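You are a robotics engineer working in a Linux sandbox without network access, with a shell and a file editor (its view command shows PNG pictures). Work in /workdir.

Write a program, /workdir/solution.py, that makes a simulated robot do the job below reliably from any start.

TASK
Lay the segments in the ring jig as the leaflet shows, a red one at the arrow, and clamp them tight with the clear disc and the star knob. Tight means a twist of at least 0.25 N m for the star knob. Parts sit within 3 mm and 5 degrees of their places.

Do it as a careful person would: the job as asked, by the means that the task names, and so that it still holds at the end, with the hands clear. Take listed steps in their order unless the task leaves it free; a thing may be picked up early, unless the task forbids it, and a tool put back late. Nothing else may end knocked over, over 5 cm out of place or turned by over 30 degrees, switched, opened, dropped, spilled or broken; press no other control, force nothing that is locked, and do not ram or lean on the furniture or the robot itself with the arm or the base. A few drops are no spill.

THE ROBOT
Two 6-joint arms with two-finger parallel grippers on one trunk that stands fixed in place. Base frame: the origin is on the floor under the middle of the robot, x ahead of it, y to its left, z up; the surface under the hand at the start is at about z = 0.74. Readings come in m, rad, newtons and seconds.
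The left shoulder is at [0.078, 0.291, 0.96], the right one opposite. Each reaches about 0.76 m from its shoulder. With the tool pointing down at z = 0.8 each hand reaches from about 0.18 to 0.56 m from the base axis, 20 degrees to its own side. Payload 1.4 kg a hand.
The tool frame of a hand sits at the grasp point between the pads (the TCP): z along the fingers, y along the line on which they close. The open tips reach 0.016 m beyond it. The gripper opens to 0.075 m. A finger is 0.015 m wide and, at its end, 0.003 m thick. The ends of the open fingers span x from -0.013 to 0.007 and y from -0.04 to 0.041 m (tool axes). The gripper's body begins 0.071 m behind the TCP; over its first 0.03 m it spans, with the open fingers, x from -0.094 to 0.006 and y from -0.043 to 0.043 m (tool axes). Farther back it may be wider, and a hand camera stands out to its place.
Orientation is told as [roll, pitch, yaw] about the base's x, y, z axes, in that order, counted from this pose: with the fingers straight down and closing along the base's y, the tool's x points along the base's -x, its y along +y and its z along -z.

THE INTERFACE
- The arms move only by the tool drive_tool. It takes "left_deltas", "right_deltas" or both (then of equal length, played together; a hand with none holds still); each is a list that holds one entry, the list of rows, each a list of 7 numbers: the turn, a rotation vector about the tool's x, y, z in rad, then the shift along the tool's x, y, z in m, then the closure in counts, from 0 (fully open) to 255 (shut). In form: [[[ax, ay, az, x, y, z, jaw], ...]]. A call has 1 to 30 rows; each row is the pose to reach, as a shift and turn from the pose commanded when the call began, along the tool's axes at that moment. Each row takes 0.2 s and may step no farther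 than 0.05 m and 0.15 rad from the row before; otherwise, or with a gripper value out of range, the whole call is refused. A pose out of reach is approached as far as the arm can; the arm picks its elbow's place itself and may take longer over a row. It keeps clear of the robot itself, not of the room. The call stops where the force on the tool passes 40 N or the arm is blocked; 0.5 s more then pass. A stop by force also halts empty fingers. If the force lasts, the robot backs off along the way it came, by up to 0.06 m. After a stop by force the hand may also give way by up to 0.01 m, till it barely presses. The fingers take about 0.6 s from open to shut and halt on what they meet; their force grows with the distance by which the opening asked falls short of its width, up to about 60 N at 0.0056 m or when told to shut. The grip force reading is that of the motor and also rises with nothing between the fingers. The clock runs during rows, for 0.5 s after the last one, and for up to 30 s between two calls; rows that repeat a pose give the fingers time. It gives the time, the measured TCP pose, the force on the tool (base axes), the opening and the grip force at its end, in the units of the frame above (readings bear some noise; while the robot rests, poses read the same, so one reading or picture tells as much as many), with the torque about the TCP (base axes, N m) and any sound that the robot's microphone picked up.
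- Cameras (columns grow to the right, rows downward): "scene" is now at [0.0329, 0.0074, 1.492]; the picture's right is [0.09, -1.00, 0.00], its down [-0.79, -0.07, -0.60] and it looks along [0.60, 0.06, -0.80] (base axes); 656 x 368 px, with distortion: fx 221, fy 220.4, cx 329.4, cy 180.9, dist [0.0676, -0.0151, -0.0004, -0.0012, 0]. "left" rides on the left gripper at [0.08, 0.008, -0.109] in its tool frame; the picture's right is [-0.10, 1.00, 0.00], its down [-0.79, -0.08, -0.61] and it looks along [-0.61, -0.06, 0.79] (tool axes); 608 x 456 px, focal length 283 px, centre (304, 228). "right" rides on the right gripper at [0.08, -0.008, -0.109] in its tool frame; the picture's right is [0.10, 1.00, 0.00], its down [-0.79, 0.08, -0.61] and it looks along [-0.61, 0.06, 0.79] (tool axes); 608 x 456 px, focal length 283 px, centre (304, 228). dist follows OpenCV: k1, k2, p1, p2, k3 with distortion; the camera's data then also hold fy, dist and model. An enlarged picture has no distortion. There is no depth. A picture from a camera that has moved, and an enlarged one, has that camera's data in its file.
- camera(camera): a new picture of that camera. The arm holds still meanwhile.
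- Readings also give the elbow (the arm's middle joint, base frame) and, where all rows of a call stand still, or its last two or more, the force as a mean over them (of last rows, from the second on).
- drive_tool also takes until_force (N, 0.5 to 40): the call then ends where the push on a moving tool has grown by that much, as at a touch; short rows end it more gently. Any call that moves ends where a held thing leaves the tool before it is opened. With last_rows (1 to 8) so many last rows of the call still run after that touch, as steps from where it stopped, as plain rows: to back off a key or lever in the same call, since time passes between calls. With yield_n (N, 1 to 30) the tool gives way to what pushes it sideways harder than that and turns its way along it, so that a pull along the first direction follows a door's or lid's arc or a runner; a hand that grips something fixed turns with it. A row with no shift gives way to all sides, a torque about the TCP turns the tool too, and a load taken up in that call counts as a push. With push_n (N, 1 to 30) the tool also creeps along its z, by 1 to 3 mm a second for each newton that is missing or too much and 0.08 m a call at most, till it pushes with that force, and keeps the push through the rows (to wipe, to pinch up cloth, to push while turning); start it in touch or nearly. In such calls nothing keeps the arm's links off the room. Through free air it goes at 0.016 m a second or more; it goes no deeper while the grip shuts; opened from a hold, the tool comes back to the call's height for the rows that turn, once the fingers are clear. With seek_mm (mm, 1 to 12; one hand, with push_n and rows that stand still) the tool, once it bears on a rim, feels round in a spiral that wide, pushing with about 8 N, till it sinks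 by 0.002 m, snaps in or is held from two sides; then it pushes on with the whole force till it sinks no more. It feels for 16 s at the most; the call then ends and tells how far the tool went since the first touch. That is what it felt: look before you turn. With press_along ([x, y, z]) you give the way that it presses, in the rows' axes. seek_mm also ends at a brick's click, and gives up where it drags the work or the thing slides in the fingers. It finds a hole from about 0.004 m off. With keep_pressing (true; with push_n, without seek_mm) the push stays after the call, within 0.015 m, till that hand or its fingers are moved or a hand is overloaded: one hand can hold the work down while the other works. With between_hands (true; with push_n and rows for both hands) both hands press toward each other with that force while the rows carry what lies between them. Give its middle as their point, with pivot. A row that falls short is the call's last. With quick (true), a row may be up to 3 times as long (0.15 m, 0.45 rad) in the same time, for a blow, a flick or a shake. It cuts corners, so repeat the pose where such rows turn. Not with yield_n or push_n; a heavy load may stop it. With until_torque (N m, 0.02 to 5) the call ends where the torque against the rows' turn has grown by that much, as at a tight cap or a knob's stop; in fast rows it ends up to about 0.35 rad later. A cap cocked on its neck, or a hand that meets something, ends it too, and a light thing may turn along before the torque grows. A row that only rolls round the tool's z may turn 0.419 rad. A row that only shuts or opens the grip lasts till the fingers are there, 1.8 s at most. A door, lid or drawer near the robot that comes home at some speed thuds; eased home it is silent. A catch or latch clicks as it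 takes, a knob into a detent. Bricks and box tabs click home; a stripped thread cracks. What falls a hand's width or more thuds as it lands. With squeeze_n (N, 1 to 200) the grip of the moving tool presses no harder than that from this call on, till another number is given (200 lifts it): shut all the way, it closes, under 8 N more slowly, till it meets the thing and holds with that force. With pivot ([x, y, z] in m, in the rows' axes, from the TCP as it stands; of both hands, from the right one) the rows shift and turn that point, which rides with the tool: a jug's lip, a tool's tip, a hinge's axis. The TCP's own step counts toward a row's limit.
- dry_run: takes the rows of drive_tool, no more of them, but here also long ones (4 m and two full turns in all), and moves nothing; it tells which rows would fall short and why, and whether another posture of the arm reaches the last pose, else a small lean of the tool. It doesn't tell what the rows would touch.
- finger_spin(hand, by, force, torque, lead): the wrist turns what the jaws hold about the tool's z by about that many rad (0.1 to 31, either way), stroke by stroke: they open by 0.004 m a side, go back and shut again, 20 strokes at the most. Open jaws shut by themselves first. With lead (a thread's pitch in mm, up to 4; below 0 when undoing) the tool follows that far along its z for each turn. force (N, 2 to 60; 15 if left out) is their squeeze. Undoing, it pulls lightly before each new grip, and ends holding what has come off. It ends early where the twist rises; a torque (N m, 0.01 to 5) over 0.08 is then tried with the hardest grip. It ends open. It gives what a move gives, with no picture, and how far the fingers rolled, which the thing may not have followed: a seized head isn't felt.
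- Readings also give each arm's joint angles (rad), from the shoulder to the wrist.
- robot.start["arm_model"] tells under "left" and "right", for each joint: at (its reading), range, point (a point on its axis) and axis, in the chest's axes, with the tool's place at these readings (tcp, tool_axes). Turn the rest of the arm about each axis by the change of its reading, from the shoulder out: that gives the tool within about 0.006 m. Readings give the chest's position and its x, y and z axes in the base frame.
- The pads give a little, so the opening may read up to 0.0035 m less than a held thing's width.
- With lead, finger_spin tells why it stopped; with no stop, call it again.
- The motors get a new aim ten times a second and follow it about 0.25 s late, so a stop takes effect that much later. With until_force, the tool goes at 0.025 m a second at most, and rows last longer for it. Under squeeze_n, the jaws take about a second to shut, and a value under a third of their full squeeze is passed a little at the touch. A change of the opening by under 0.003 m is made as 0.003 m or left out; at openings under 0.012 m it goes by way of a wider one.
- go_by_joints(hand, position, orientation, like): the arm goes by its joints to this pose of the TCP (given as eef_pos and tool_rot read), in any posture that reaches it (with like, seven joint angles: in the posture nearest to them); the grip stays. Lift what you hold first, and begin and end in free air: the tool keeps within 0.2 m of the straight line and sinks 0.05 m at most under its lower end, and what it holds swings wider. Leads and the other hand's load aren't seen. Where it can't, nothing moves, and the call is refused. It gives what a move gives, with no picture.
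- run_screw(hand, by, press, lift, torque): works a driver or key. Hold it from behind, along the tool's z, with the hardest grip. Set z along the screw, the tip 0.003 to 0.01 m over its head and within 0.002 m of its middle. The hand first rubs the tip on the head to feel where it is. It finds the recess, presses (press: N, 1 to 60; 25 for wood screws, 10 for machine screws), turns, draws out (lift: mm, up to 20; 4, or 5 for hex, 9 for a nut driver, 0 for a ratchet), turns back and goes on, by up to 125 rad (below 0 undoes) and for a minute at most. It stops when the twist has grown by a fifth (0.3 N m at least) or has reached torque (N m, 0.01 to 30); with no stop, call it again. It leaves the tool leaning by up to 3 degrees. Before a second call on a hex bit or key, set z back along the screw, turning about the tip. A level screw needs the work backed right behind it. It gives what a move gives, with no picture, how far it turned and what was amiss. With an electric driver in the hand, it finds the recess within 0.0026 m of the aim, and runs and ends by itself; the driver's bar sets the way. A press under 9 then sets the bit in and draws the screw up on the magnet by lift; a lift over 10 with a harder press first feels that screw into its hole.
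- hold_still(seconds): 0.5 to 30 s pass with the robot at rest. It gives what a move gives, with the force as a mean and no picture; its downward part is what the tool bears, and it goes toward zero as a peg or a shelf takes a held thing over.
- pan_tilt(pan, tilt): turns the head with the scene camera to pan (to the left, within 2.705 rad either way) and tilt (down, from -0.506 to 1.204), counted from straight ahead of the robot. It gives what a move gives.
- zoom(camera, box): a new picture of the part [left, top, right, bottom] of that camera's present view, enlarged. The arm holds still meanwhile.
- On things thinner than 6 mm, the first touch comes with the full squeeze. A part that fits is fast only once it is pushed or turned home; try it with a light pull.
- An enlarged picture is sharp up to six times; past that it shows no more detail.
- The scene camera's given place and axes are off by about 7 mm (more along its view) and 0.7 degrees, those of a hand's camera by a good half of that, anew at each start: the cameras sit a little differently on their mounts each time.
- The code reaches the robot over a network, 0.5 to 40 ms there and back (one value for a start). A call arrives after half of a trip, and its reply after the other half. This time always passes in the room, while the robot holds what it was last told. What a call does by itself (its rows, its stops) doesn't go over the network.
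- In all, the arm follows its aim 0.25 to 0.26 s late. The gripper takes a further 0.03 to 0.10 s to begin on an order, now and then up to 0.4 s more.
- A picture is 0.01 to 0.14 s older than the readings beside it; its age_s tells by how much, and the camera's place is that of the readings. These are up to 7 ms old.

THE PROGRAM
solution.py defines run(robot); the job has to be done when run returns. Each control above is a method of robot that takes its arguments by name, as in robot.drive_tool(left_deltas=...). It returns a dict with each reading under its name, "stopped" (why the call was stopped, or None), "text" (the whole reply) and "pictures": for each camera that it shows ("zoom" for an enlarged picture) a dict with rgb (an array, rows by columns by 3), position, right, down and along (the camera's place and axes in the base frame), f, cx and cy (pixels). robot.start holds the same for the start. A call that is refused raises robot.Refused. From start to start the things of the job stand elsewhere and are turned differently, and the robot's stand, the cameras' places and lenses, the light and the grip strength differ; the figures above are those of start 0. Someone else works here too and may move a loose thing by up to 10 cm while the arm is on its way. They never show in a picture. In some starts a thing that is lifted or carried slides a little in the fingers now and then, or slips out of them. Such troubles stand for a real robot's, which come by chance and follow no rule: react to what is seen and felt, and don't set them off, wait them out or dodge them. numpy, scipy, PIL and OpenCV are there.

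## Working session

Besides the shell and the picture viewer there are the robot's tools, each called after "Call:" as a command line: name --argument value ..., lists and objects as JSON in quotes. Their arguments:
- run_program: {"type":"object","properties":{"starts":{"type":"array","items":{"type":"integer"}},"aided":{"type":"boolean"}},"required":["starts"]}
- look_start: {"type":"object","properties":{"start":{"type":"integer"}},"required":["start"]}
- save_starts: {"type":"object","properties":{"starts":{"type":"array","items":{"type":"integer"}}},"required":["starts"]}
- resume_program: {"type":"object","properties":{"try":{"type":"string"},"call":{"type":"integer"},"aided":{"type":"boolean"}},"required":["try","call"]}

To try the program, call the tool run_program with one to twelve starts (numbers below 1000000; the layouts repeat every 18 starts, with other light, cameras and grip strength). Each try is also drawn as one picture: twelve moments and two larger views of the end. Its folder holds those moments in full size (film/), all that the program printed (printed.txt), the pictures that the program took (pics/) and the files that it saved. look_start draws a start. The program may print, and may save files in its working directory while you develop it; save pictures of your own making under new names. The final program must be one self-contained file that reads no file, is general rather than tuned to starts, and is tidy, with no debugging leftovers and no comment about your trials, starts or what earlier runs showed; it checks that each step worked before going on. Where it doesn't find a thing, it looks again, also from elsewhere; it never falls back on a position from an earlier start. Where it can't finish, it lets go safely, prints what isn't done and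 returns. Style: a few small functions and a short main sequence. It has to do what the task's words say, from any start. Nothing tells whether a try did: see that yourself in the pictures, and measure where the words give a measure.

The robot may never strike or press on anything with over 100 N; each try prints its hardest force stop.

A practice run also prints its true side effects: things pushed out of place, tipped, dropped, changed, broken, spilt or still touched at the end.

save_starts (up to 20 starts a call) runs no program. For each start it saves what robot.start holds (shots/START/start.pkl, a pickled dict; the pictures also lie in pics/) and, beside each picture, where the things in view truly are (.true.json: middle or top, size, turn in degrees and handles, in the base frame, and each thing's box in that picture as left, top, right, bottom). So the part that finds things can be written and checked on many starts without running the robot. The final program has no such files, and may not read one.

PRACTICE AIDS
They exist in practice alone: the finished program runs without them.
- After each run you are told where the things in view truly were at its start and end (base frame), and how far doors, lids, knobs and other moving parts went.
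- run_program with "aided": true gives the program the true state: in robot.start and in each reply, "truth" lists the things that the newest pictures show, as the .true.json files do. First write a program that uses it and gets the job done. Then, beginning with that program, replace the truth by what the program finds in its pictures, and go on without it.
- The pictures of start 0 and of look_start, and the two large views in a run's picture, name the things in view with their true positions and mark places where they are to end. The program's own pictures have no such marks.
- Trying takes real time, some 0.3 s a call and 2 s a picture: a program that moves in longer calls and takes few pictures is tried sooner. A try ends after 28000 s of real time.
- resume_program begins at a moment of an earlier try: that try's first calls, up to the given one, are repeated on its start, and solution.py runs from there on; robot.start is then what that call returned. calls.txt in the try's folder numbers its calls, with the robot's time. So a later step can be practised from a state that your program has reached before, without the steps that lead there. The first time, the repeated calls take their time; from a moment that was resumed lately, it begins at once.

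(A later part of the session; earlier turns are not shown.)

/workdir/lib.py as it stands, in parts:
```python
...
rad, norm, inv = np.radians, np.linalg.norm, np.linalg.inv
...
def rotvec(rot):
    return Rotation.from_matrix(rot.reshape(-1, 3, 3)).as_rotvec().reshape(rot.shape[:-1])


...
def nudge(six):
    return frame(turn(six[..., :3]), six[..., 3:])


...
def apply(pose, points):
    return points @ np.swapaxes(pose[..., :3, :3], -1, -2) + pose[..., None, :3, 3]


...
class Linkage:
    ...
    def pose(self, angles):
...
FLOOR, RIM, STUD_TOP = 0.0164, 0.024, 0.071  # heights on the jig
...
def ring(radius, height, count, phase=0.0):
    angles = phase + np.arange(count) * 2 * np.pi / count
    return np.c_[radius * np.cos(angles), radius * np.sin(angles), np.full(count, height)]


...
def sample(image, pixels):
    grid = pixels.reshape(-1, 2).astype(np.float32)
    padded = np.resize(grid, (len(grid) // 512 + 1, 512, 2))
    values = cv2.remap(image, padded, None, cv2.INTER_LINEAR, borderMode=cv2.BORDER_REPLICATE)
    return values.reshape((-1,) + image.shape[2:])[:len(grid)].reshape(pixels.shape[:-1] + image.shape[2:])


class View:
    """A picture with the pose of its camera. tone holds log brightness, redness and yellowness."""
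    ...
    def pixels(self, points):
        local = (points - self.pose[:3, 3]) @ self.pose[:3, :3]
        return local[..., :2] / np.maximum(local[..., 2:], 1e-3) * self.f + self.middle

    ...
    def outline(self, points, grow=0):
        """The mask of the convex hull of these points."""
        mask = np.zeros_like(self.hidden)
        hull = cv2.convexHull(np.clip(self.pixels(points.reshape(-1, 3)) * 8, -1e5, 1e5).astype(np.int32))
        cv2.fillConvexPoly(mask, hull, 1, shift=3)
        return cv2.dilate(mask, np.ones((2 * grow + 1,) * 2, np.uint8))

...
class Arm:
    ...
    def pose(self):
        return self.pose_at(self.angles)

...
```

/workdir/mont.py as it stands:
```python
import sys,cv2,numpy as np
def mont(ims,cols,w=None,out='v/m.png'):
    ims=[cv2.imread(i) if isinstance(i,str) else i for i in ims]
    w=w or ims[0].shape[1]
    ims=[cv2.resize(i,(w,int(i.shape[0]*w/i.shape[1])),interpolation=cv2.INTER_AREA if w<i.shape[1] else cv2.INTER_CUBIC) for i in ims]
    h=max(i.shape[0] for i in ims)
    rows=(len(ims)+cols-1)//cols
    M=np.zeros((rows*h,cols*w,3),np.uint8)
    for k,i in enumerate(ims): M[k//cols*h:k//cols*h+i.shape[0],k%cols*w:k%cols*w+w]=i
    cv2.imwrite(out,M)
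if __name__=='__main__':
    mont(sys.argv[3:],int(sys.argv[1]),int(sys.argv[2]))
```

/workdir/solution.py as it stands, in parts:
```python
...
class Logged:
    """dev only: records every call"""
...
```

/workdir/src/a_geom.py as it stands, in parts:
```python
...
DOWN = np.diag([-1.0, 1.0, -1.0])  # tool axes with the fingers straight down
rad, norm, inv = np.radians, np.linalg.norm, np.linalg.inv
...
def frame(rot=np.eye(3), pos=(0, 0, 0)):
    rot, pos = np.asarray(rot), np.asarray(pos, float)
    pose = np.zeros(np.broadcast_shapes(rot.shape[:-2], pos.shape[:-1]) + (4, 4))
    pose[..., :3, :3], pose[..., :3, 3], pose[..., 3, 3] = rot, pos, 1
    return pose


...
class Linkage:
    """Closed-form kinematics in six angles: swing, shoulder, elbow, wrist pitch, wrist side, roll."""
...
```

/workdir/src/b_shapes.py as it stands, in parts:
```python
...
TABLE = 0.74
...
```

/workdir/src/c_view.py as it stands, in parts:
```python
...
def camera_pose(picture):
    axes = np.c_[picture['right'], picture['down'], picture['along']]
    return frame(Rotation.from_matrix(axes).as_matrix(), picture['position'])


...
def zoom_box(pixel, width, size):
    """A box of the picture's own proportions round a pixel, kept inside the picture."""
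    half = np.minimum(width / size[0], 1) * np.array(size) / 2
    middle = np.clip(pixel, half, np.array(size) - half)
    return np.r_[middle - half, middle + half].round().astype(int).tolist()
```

```bash
cd /workdir; cat > t16.py <<'E'
from lib import *
import pickle
np.set_printoptions(precision=2,suppress=True,linewidth=190)
out=pickle.load(open('cal9.pkl','rb'))
def torques(link,q):
    # gravity torque shapes by finite differences of the potential of a few lumped masses
    def U(q):
        p=np.cumsum(q[...,1:4],-1); h=np.cumsum(np.cos(p)*link.links,-1)
        T=link.pose(q); com=apply(T,np.array([[-0.03,0,-0.09]]))[...,0,2]
        return 9.8*(1.0*h[...,0]+1.0*h[...,1]+.4*h[...,2]+.8*com)
    return np.stack([(U(q+1e-4*e)-U(q-1e-4*e))/2e-4 for e in np.eye(6)],-1)
for (s,side),(S,rgbs,told,link,jig,f,mid) in out.items():
    q,cams=map(np.array,zip(*S))
    d=np.sign(np.diff(np.r_[[[0,-.16,1.69,1.6,0,0]],q],axis=0)); g=torques(link,q)
    res=[]
    for name,F,sc in (('none',0*q,1),('dir',d,.01),('grav',g,np.array([1,.01,.01,.02,.05,.05])),('gsign',np.tanh(g/.05),.01),('scale',q-q.mean(0),.01)):
        scale = np.r_[[0.01] * 3, [0.006] * 3, [0.05] * 6, [0.006] * 3, [0.004] * 3, np.ones(6)*sc]
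        def m(x):
            tools=inv(cams@inv(told@nudge(x[12:18])))@nudge(x[:6])@link.pose(q+x[6:12]+F*x[18:])
            return np.r_[x/scale,rotvec(tools[:,:3,:3]).ravel()/.002,tools[:,:3,3].ravel()/.0006]
        r=least_squares(m,np.zeros(24),x_scale=scale)
        res.append(f'{name} {np.sqrt((r.fun[24:]**2).mean()):.2f} {(r.x[18:]*1e3).round(0)}')
    print(s,side,*res,sep='\n    ')
E
python3 t16.py
```

```text
1
    left
    none 1.24 [0. 0. 0. 0. 0. 0.]
    dir 0.78 [-3. -2. -3.  1. -1. -0.]
    grav 1.16 [  0.   0.  -7.  11. -10.  13.]
    gsign 1.22 [ 0.  0. -1.  1. -2.  1.]
    scale 1.11 [  4. -12. -13.  -6.  -5.   0.]
1
    right
    none 1.19 [0. 0. 0. 0. 0. 0.]
    dir 0.46 [-3. -1. -0. -4. -0. -0.]
    grav 0.86 [ 0.  0.  1. -8. -9. 17.]
    gsign 0.80 [-0.  0. -1. -4. -1.  1.]
    scale 0.71 [-7. -2. -1. -7. -2.  1.]
14
    left
    none 1.61 [0. 0. 0. 0. 0. 0.]
    dir 1.36 [-2. -1. -0.  1. -2. -1.]
    grav 1.58 [ -0.  -1.   2. -16.  -1.   9.]
    gsign 1.55 [ 0. -0. -0. -1.  5.  1.]
    scale 1.57 [ -3.  -4.  -9. -11.  -2.   1.]
14
    right
    none 1.21 [0. 0. 0. 0. 0. 0.]
    dir 0.55 [-3. -1. -1. -5. -1. -1.]
    grav 0.86 [ -0.  -0.  -1.  -8. -14.  24.]
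    gsign 0.73 [ 0.  0. -1. -5. -2.  2.]
    scale 0.87 [-4. -3. -3. -9. -3.  1.]
6
    left
    none 1.63 [0. 0. 0. 0. 0. 0.]
    dir 1.54 [-2.  2.  1.  0. -1. -1.]
    grav 1.52 [ -0.  -1.   5.  12. -10.   2.]
    gsign 1.59 [-0.  1. -1. -1. -3.  0.]
    scale 1.51 [-2. 12.  6.  6. -8.  0.]
6
    right
    none 2.82 [0. 0. 0. 0. 0. 0.]
    dir 2.32 [-4. -4. -3. -5. -3.  4.]
    grav 1.38 [  0.   1.   3. -26. -26.  59.]
    gsign 1.90 [ 0.  0. -0. -9. -5.  7.]
    scale 1.27 [-10. -14. -12. -32. -14.   1.]
12
    left
    none 1.12 [0. 0. 0. 0. 0. 0.]
    dir 0.68 [-3. -1. -0.  0. -2.  0.]
    grav 1.10 [-0. -0.  5. -3. -4. -6.]
    gsign 1.12 [-0.  0. -1. -0. -1. -0.]
    scale 1.09 [-10.  -4.  -5.  -4.  -5.   1.]
12
    right
    none 1.12 [0. 0. 0. 0. 0. 0.]
    dir 0.56 [-3. -1.  1. -2. -1. -0.]
    grav 0.91 [ -0.  -0.  -0. -11.  -7.   7.]
    gsign 0.89 [ 0. -0. -0. -4. -0.  0.]
    scale 0.88 [-3. -1. -1. -9. -2. -1.]
```

```bash
cd /workdir; python3 - <<'E'
import pickle,cv2,numpy as np
from mont import mont
ims=[]
for s in (1,14,6,12):
    d=pickle.load(open(f'runs/009_start{s}/data.pkl','rb'))
    ims+=[d['scene'][1][0]['rgb'][...,::-1].copy()]
mont(ims,2,900)
ims=[]
for s in (1,14):
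    d=pickle.load(open(f'runs/009_start{s}/data.pkl','rb'))
    for p,pose,hid,t in d['hand']:
        im=p['rgb'][...,::-1].copy(); cs,_=cv2.findContours(hid,cv2.RETR_LIST,cv2.CHAIN_APPROX_SIMPLE); cv2.drawContours(im,cs,-1,(0,255,0),1)
        cv2.putText(im,f"{t['name'][:5]} {t['tilt']}",(10,30),0,1,(255,0,255),2); ims.append(im)
mont(ims,5,380,'v/m2.png')
E
```

```text
(no output)
```

View /workdir/v/m.png

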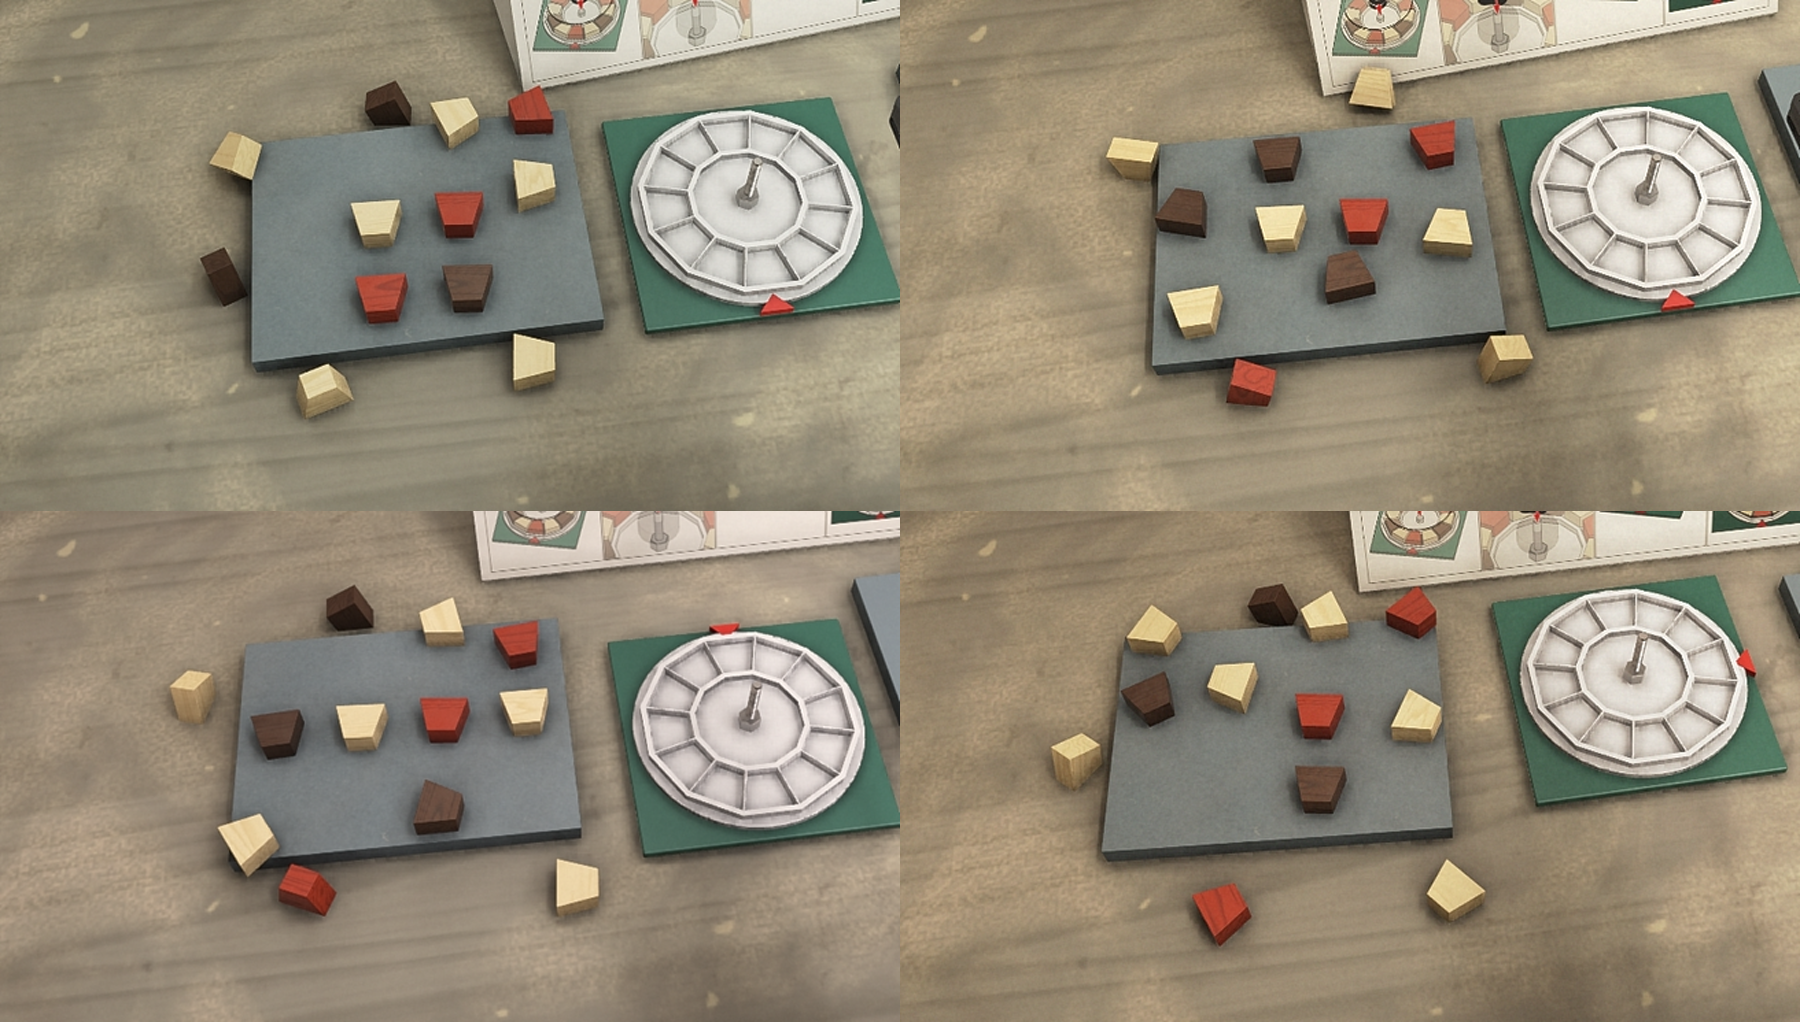

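View /workdir/v/m2.png

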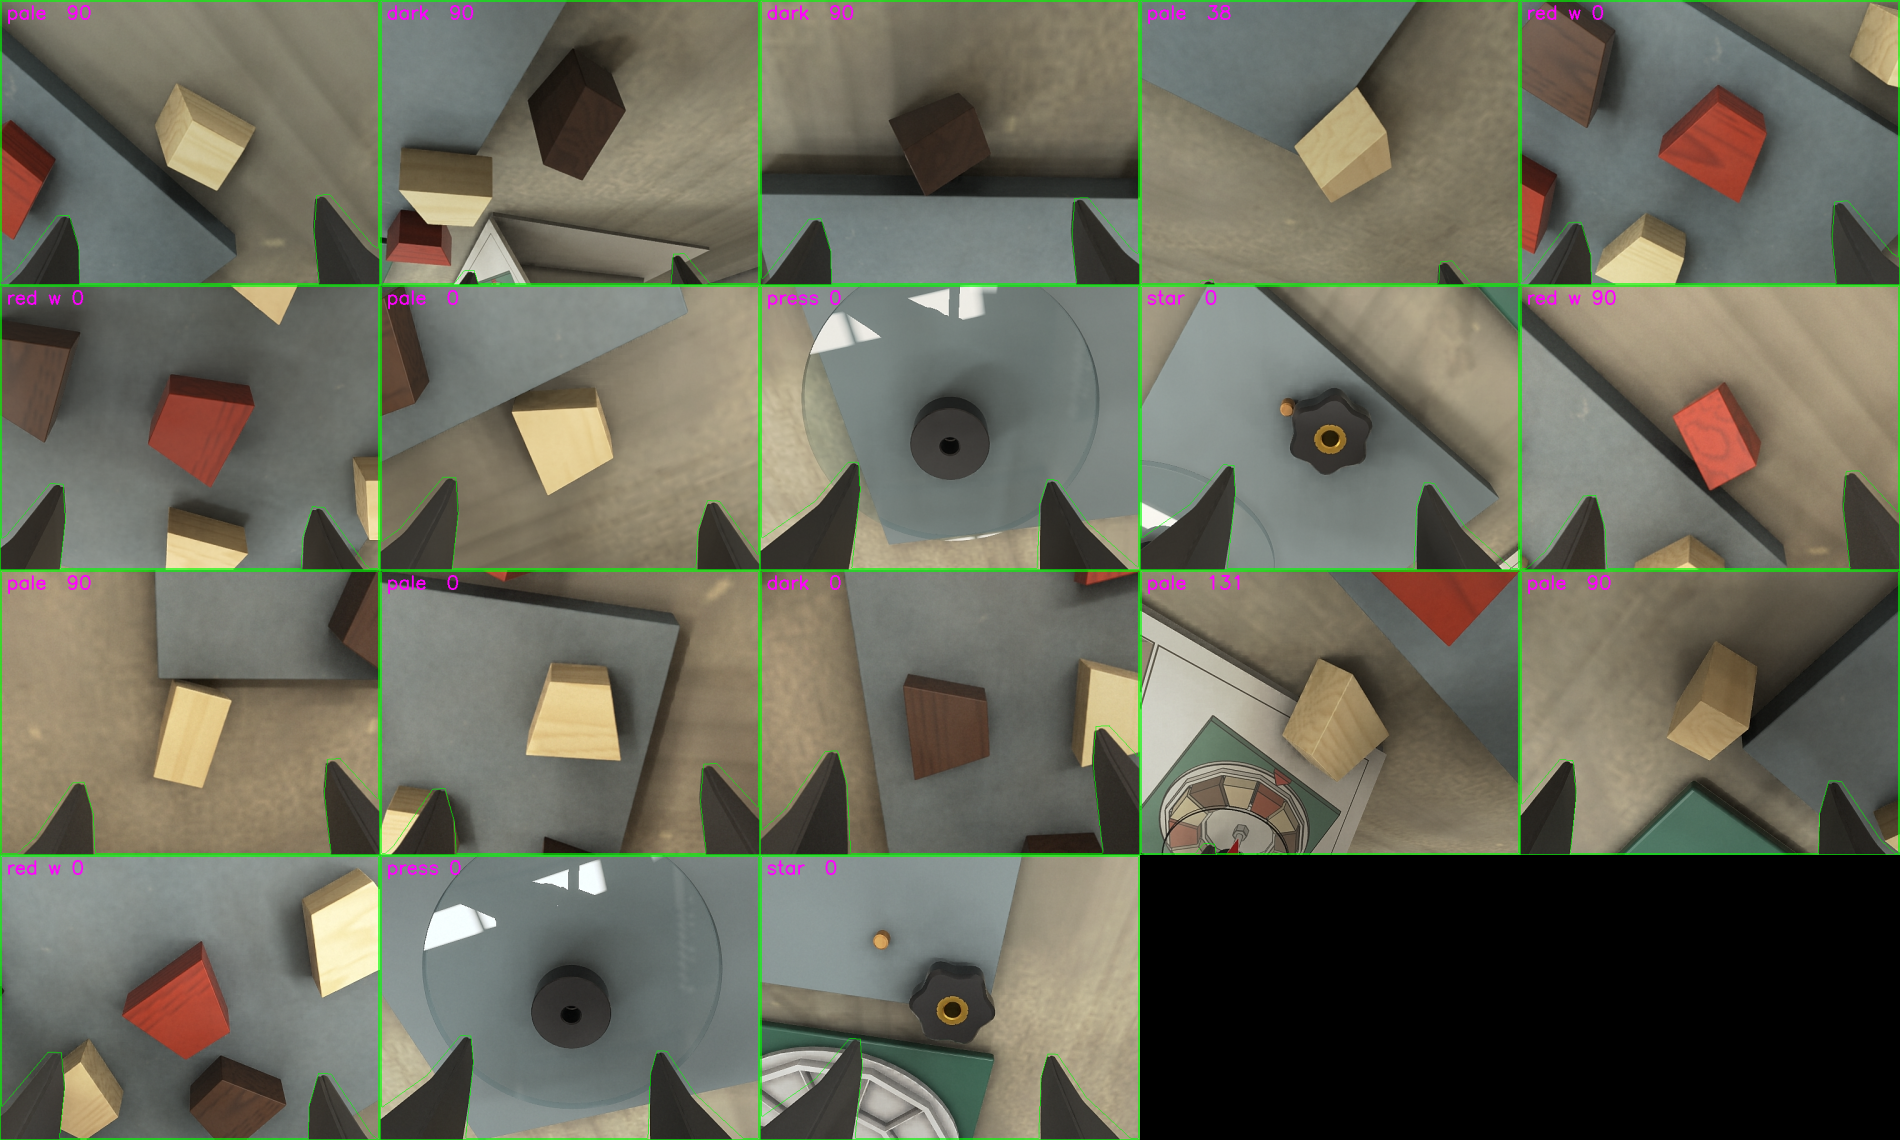

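```bash
cd /workdir; cat > t17.py <<'E'
from lib import *
import pickle
from mont import mont
np.set_printoptions(precision=2,suppress=True,linewidth=190)
ims=[]
for s in (1,14,6,12):
    d=pickle.load(open(f'runs/009_start{s}/data.pkl','rb')); jig=d['jig']
    v=View(*d['scene'][0])
    white=np.median(sample(v.tone,v.pixels(apply(jig,ring(.03,FLOOR,24)))),0)
    t=v.tone-white
    print(s,'white',white,'green',np.median(sample(t,v.pixels(apply(jig,ring(.12,.01,4,np.pi/4)))),0))
    for name in('pale','red ','dark','star'):
        print('  ',name,*[np.median(t[v.outline(np.array(q['centre'])+.007*np.r_[np.eye(3),-np.eye(3)])>0],0) for q in d['truth'] if q['name'].startswith(name)])
    g=np.stack(np.meshgrid(np.arange(.25,.31,.004),np.arange(-.5,.3,.004),[.74]),-1).reshape(-1,3); print('   table',np.percentile(sample(t,v.pixels(g)),[2,50,98],axis=0).ravel())
    b=[q for q in d['truth'] if q['name']=='segment board'][0]['centre']; g=np.stack(np.meshgrid(np.arange(-.08,.08,.004),np.arange(-.1,.1,.004),[.009]),-1).reshape(-1,3)+b; print('   board',np.median(sample(t,v.pixels(g)),0))
    g=np.stack(np.meshgrid(np.arange(.8,.2,-.0015),np.arange(.42,-.72,-.0015),[.74],indexing='ij'),-1)[:,:,0]
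    o=sample(v.rgb,v.pixels(g))[...,::-1].copy()
    for x in(.6,.65,.7): cv2.line(o,(0,int((.8-x)/.0015)),(999,int((.8-x)/.0015)),(255,0,255),1)
    ims+=[o,np.clip(128+sample(t,v.pixels(g))[...,[0,2,1]]*[60,250,250]+[60,-60,-60],0,255).astype(np.uint8)]
    print([ (q['name'],q['size'],q['centre']) for q in d['truth'] if 'wood' not in q['name']])
mont(ims,2,760)
E
python3 t17.py
```

```text
1 white [5.4  0.01 0.03] green [-0.77 -0.39  0.13]
   pale [-0.1   0.06  0.22] [-0.1   0.06  0.22] [-0.09  0.06  0.23] [-0.1   0.06  0.23] [-0.08  0.06  0.21] [-0.22  0.09  0.28]
   red  [-0.79  0.75  0.2 ] [-0.79  0.74  0.2 ] [-0.85  0.71  0.19]
   dark [-1.77  0.25  0.18] [-1.5   0.26  0.21] [-0.91  0.21  0.14]
   star [-1.63  0.02  0.01]
   table [-0.7   0.03  0.11 -0.46  0.04  0.13 -0.23  0.06  0.15]
   board [-0.6  -0.07 -0.01]
[('ring jig', [0.2, 0.2, 0.071], [0.48, -0.24, 0.775]), ('press disc', [0.156, 0.156, 0.022], [0.456, -0.584, 0.769]), ('star knob', [0.042, 0.042, 0.023], [0.487, -0.432, 0.769]), ('segment board', [0.26, 0.2, 0.018], [0.49, 0.02, 0.749])]
14 white [5.45 0.02 0.04] green [-0.78 -0.36  0.15]
   pale [-0.09  0.05  0.24] [-0.3  0.1  0.3] [-0.25  0.11  0.29] [-0.1   0.06  0.25] [-0.07  0.05  0.23] [-0.51  0.13  0.33]
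   red  [-0.8   0.79  0.24] [-0.77  0.73  0.2 ] [-0.87  0.77  0.21]
   dark [-1.03  0.26  0.18] [-1.08  0.24  0.17] [-0.92  0.24  0.17]
   star [-1.22  0.03  0.04]
   table [-0.71  0.05  0.12 -0.44  0.07  0.14 -0.23  0.08  0.17]
   board [-0.6  -0.05  0.01]
[('ring jig', [0.2, 0.2, 0.071], [0.48, -0.24, 0.775]), ('press disc', [0.156, 0.156, 0.022], [0.495, -0.544, 0.769]), ('star knob', [0.042, 0.042, 0.023], [0.415, -0.387, 0.769]), ('segment board', [0.26, 0.2, 0.018], [0.484, 0.018, 0.749])]
6 white [5.39 0.04 0.02] green [-0.77 -0.39  0.12]
   pale [-0.07  0.07  0.23] [-0.05  0.06  0.22] [-0.04  0.06  0.21] [-0.03  0.06  0.22] [-0.05  0.06  0.23] [-0.48  0.13  0.29]
   red  [-0.78  0.78  0.21] [-0.94  0.78  0.21] [-0.84  0.77  0.2 ]
   dark [-1.77  0.26  0.17] [-1.06  0.23  0.14] [-0.91  0.21  0.13]
   star [-0.89  0.15  0.38]
   table [-0.64  0.04  0.09 -0.41  0.05  0.11 -0.11  0.06  0.14]
   board [-0.54 -0.07 -0.02]
[('ring jig', [0.2, 0.2, 0.071], [0.464, -0.203, 0.775]), ('press disc', [0.156, 0.156, 0.022], [0.52, -0.504, 0.769]), ('star knob', [0.042, 0.042, 0.023], [0.408, -0.351, 0.769]), ('segment board', [0.26, 0.2, 0.018], [0.498, 0.067, 0.749])]
12 white [5.4  0.03 0.04] green [-0.84 -0.36  0.14]
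   pale [-0.48  0.14  0.3 ] [-0.14  0.08  0.27] [-0.1   0.07  0.26] [-0.09  0.06  0.26] [-0.1   0.06  0.26] [-0.15  0.09  0.29]
   red  [-0.84  0.82  0.24] [-0.87  0.84  0.24] [-0.93  0.8   0.22]
   dark [-1.87  0.27  0.2 ] [-1.14  0.27  0.18] [-0.96  0.26  0.18]
   star [-1.46  0.13  0.22]
   table [-0.77  0.06  0.12 -0.49  0.08  0.14 -0.24  0.1   0.17]
   board [-0.59 -0.03  0.01]
[('ring jig', [0.2, 0.2, 0.071], [0.512, -0.231, 0.775]), ('press disc', [0.156, 0.156, 0.022], [0.48, -0.556, 0.769]), ('star knob', [0.042, 0.042, 0.023], [0.455, -0.42, 0.769]), ('segment board', [0.26, 0.2, 0.018], [0.508, 0.057, 0.749])]
```

View /workdir/v/m.png

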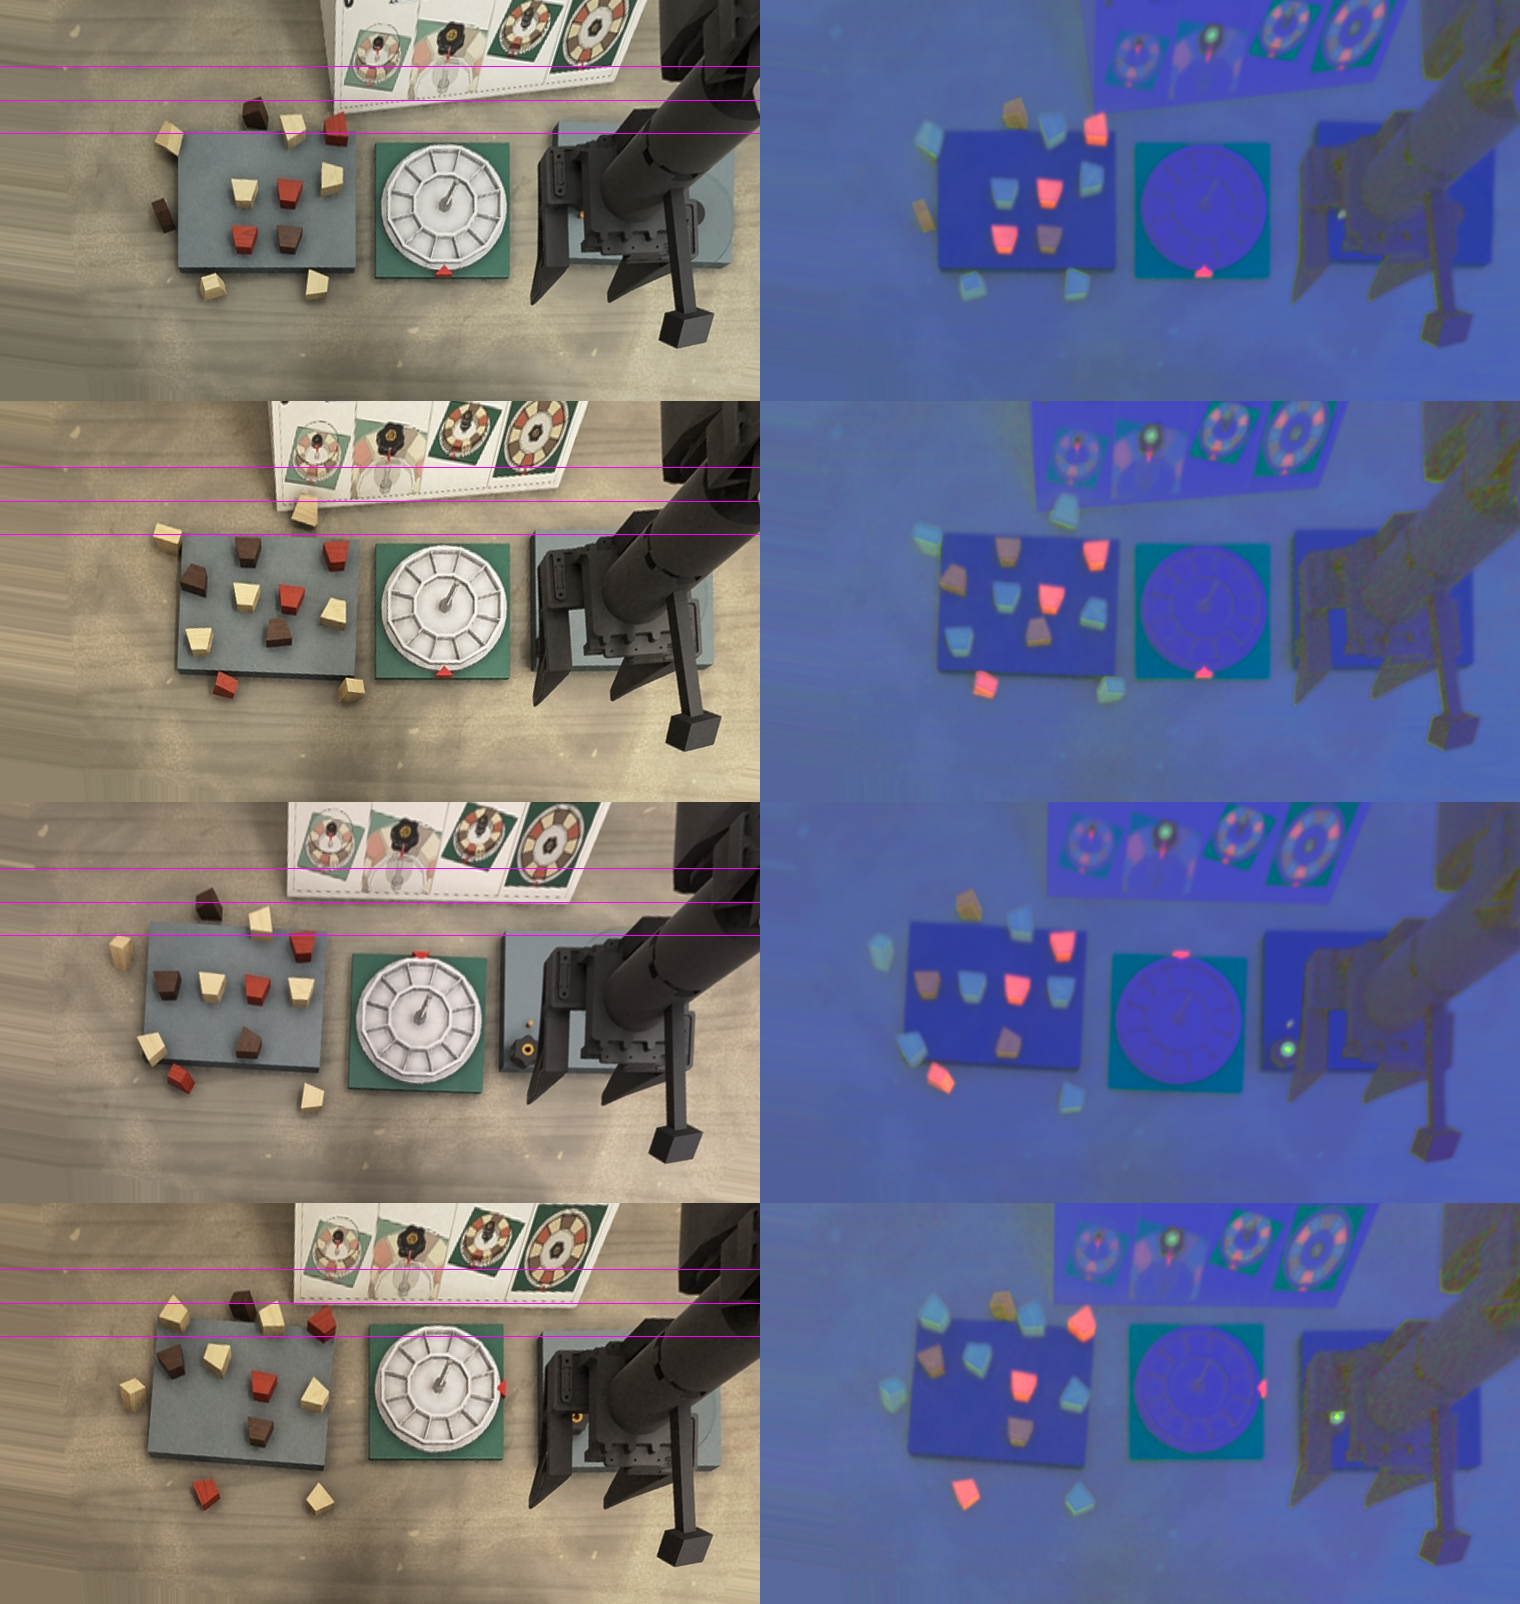

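```bash
cd /workdir; cat > src/d_arm.py <<'E'


# ---------------------------------------------------------------- the arms

OPEN = 0.075
FRICTION = np.array([0.004, 0.016, 0.013, 0.011, 0.008, 0.009])  # how far each joint trails its aim, rad
SWING_PLAY = 0.003  # the first joint's link trails its motor by this much
REST = {'left': np.array([0, -0.45, 1.55, 1.5, 0, 0]), 'right': np.array([-1.0, -0.45, 1.55, 1.5, 0, 0])}


class Trouble(Exception):
    """A step that didn't work out; the job looks again and goes on."""


class Arm:
    """One arm. Its poses are true ones: the readings, corrected by what its camera has seen of the jig."""

    def __init__(self, robot, side):
        self.robot, self.side, self.swing = robot, side, 0.0
        self.link = Linkage(robot.start['arm_model'][side], robot.start['chest position'])
        self.note(robot.start)
        self.aim, self.opening, self.lag = self.motors, OPEN, np.array([-FRICTION, FRICTION])
        self.picture = robot.start['pictures'][side]
        self.base, self.offsets = np.eye(4), np.zeros(6)
        self.mount = self.told_mount = inv(self.link.pose(self.motors)) @ camera_pose(self.picture)

    def note(self, reply):
        rot = Rotation.from_euler('xyz', reply[self.side + '_tool_rot']).as_matrix() @ DOWN
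        self.motors = self.link.angles(frame(rot, reply[self.side + '_eef_pos']))
        self.swing = np.clip(self.swing, self.motors[0] - SWING_PLAY, self.motors[0] + SWING_PLAY)
        self.angles, self.width = np.r_[self.swing, self.motors[1:]], reply[self.side + '_grip_width']
        self.reply = reply

    @property
    def pose(self):
        return self.pose_at(self.angles)

    def pose_at(self, angles):
        return self.base @ self.link.pose(angles + self.offsets)

    def angles_for(self, pose):
        return self.link.angles(inv(self.base) @ pose) - self.offsets

    def leeway(self, pose):
        """How far the joints stay from their ends and the elbow from straight, in rad; below 0 is out of reach."""
        angles = self.angles_for(pose)
        ends = np.minimum(angles - self.link.low, self.link.high - angles).min(-1) - 0.06
        return np.minimum(ends, angles[..., 2] + min(self.offsets[2], 0) - 0.3)

    def drive(self, path, **options):
        """Plays a list of joint aims as rows."""
        for first in range(0, len(path), 30):
            part = np.array(path[first:first + 30])
            steps = inv(self.link.pose(self.aim)) @ self.link.pose(part)
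            jaw = np.full(len(part), round(255 * (1 - np.clip(self.opening / OPEN, 0, 1))))
            rows = np.c_[rotvec(steps[:, :3, :3]), steps[:, :3, 3], jaw].tolist()
            self.note(self.robot.drive_tool(**{self.side + '_deltas': [rows]}, **options))
            hitch = self.reply['stopped'] or next((key for key in self.reply if 'out of reach' in key), None)
            self.aim = self.motors if hitch else part[-1]
            if hitch:
                raise Trouble(f'the {self.side} arm stopped short: {hitch}')

    def rows_to(self, start, end, pace):
        poses = self.link.pose(np.linspace(start, end, 21))
        shift = norm(np.diff(poses[:, :3, 3], axis=0), axis=1).max()
        spin = norm(rotvec(np.swapaxes(poses[:-1, :3, :3], 1, 2) @ poses[1:, :3, :3]), axis=1).max()
        return list(np.linspace(start, end, int(20 * max(shift / pace, spin / 0.14)) + 2)[1:])

    def go(self, waypoints, pace=0.04):
        """Goes through these joint angles at pace metres a row, aiming ahead by what friction will take off."""
        path, passed, ahead = [self.aim], self.angles, self.aim - self.angles
        for angles in waypoints:
            moving = np.minimum(abs(angles - passed) / 0.003, 1)
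            ahead = ahead + moving * (np.where(angles > passed, self.lag[1], self.lag[0]) - ahead)
            path += self.rows_to(path[-1], angles + ahead, pace)
            passed = angles
        self.drive(path[1:])

    def grip(self, opening):
        self.opening = opening
        self.drive([self.aim])

    def park(self):
        """Goes to the rest pose, which also tells again where the arm's aim is."""
        self.go([REST[self.side]])
        pose = self.link.pose(REST[self.side])
        angles = Rotation.from_matrix(pose[:3, :3] @ DOWN).as_euler('xyz')
        self.note(self.robot.go_by_joints(hand=self.side, position=pose[:3, 3].tolist(), orientation=angles.tolist()))
        self.aim = REST[self.side]
E
cat > exp_scene.txt <<'E'

class Head:
    def __init__(self, robot):
        self.robot, self.fix = robot, np.eye(4)
        robot.pan_tilt(pan=-0.15, tilt=1.0)
        self.picture = robot.camera(camera='scene')['pictures']['scene']

    def look(self, point, span):
        whole = View(self.picture, self.fix @ camera_pose(self.picture))
        width = whole.f * span / ((point - whole.pose[:3, 3]) @ whole.pose[:3, 2])
        box = zoom_box(whole.pixels(point), width, whole.rgb.shape[1::-1])
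        picture = self.robot.zoom(camera='scene', box=box)['pictures']['zoom']
        return picture

def run(robot):
    import pickle
    robot = Logged(robot)
    arms = [Arm(robot, s) for s in ('left', 'right')]
    for a in arms: a.park(); print((a.angles - a.aim).round(3), a.pose[:3, 3].round(3), end=' ')
    head = Head(robot)
    truth = robot.log[-1][2]['truth']
    y = [t for t in truth if t['name'] == 'ring jig'][0]['centre'][1]
    out = {'truth': truth, 'whole': head.picture, 'wide': head.look(np.array([.46, y, TABLE]), 1.25), 'tiles': []}
    for x, dy in ((.49, 0), (.40, .2), (.57, .2), (.40, .36), (.57, .36), (.47, -.27)):
        out['tiles'].append(head.look(np.array([x, y + dy, TABLE + .02]), .42))
    pickle.dump(out, open('data.pkl', 'wb'))
E
cat src/a_geom.py src/b_shapes.py src/c_view.py src/d_arm.py devlog.txt exp_scene.txt > solution.py; python3 -c "import solution"
```

```text
(no output)
```

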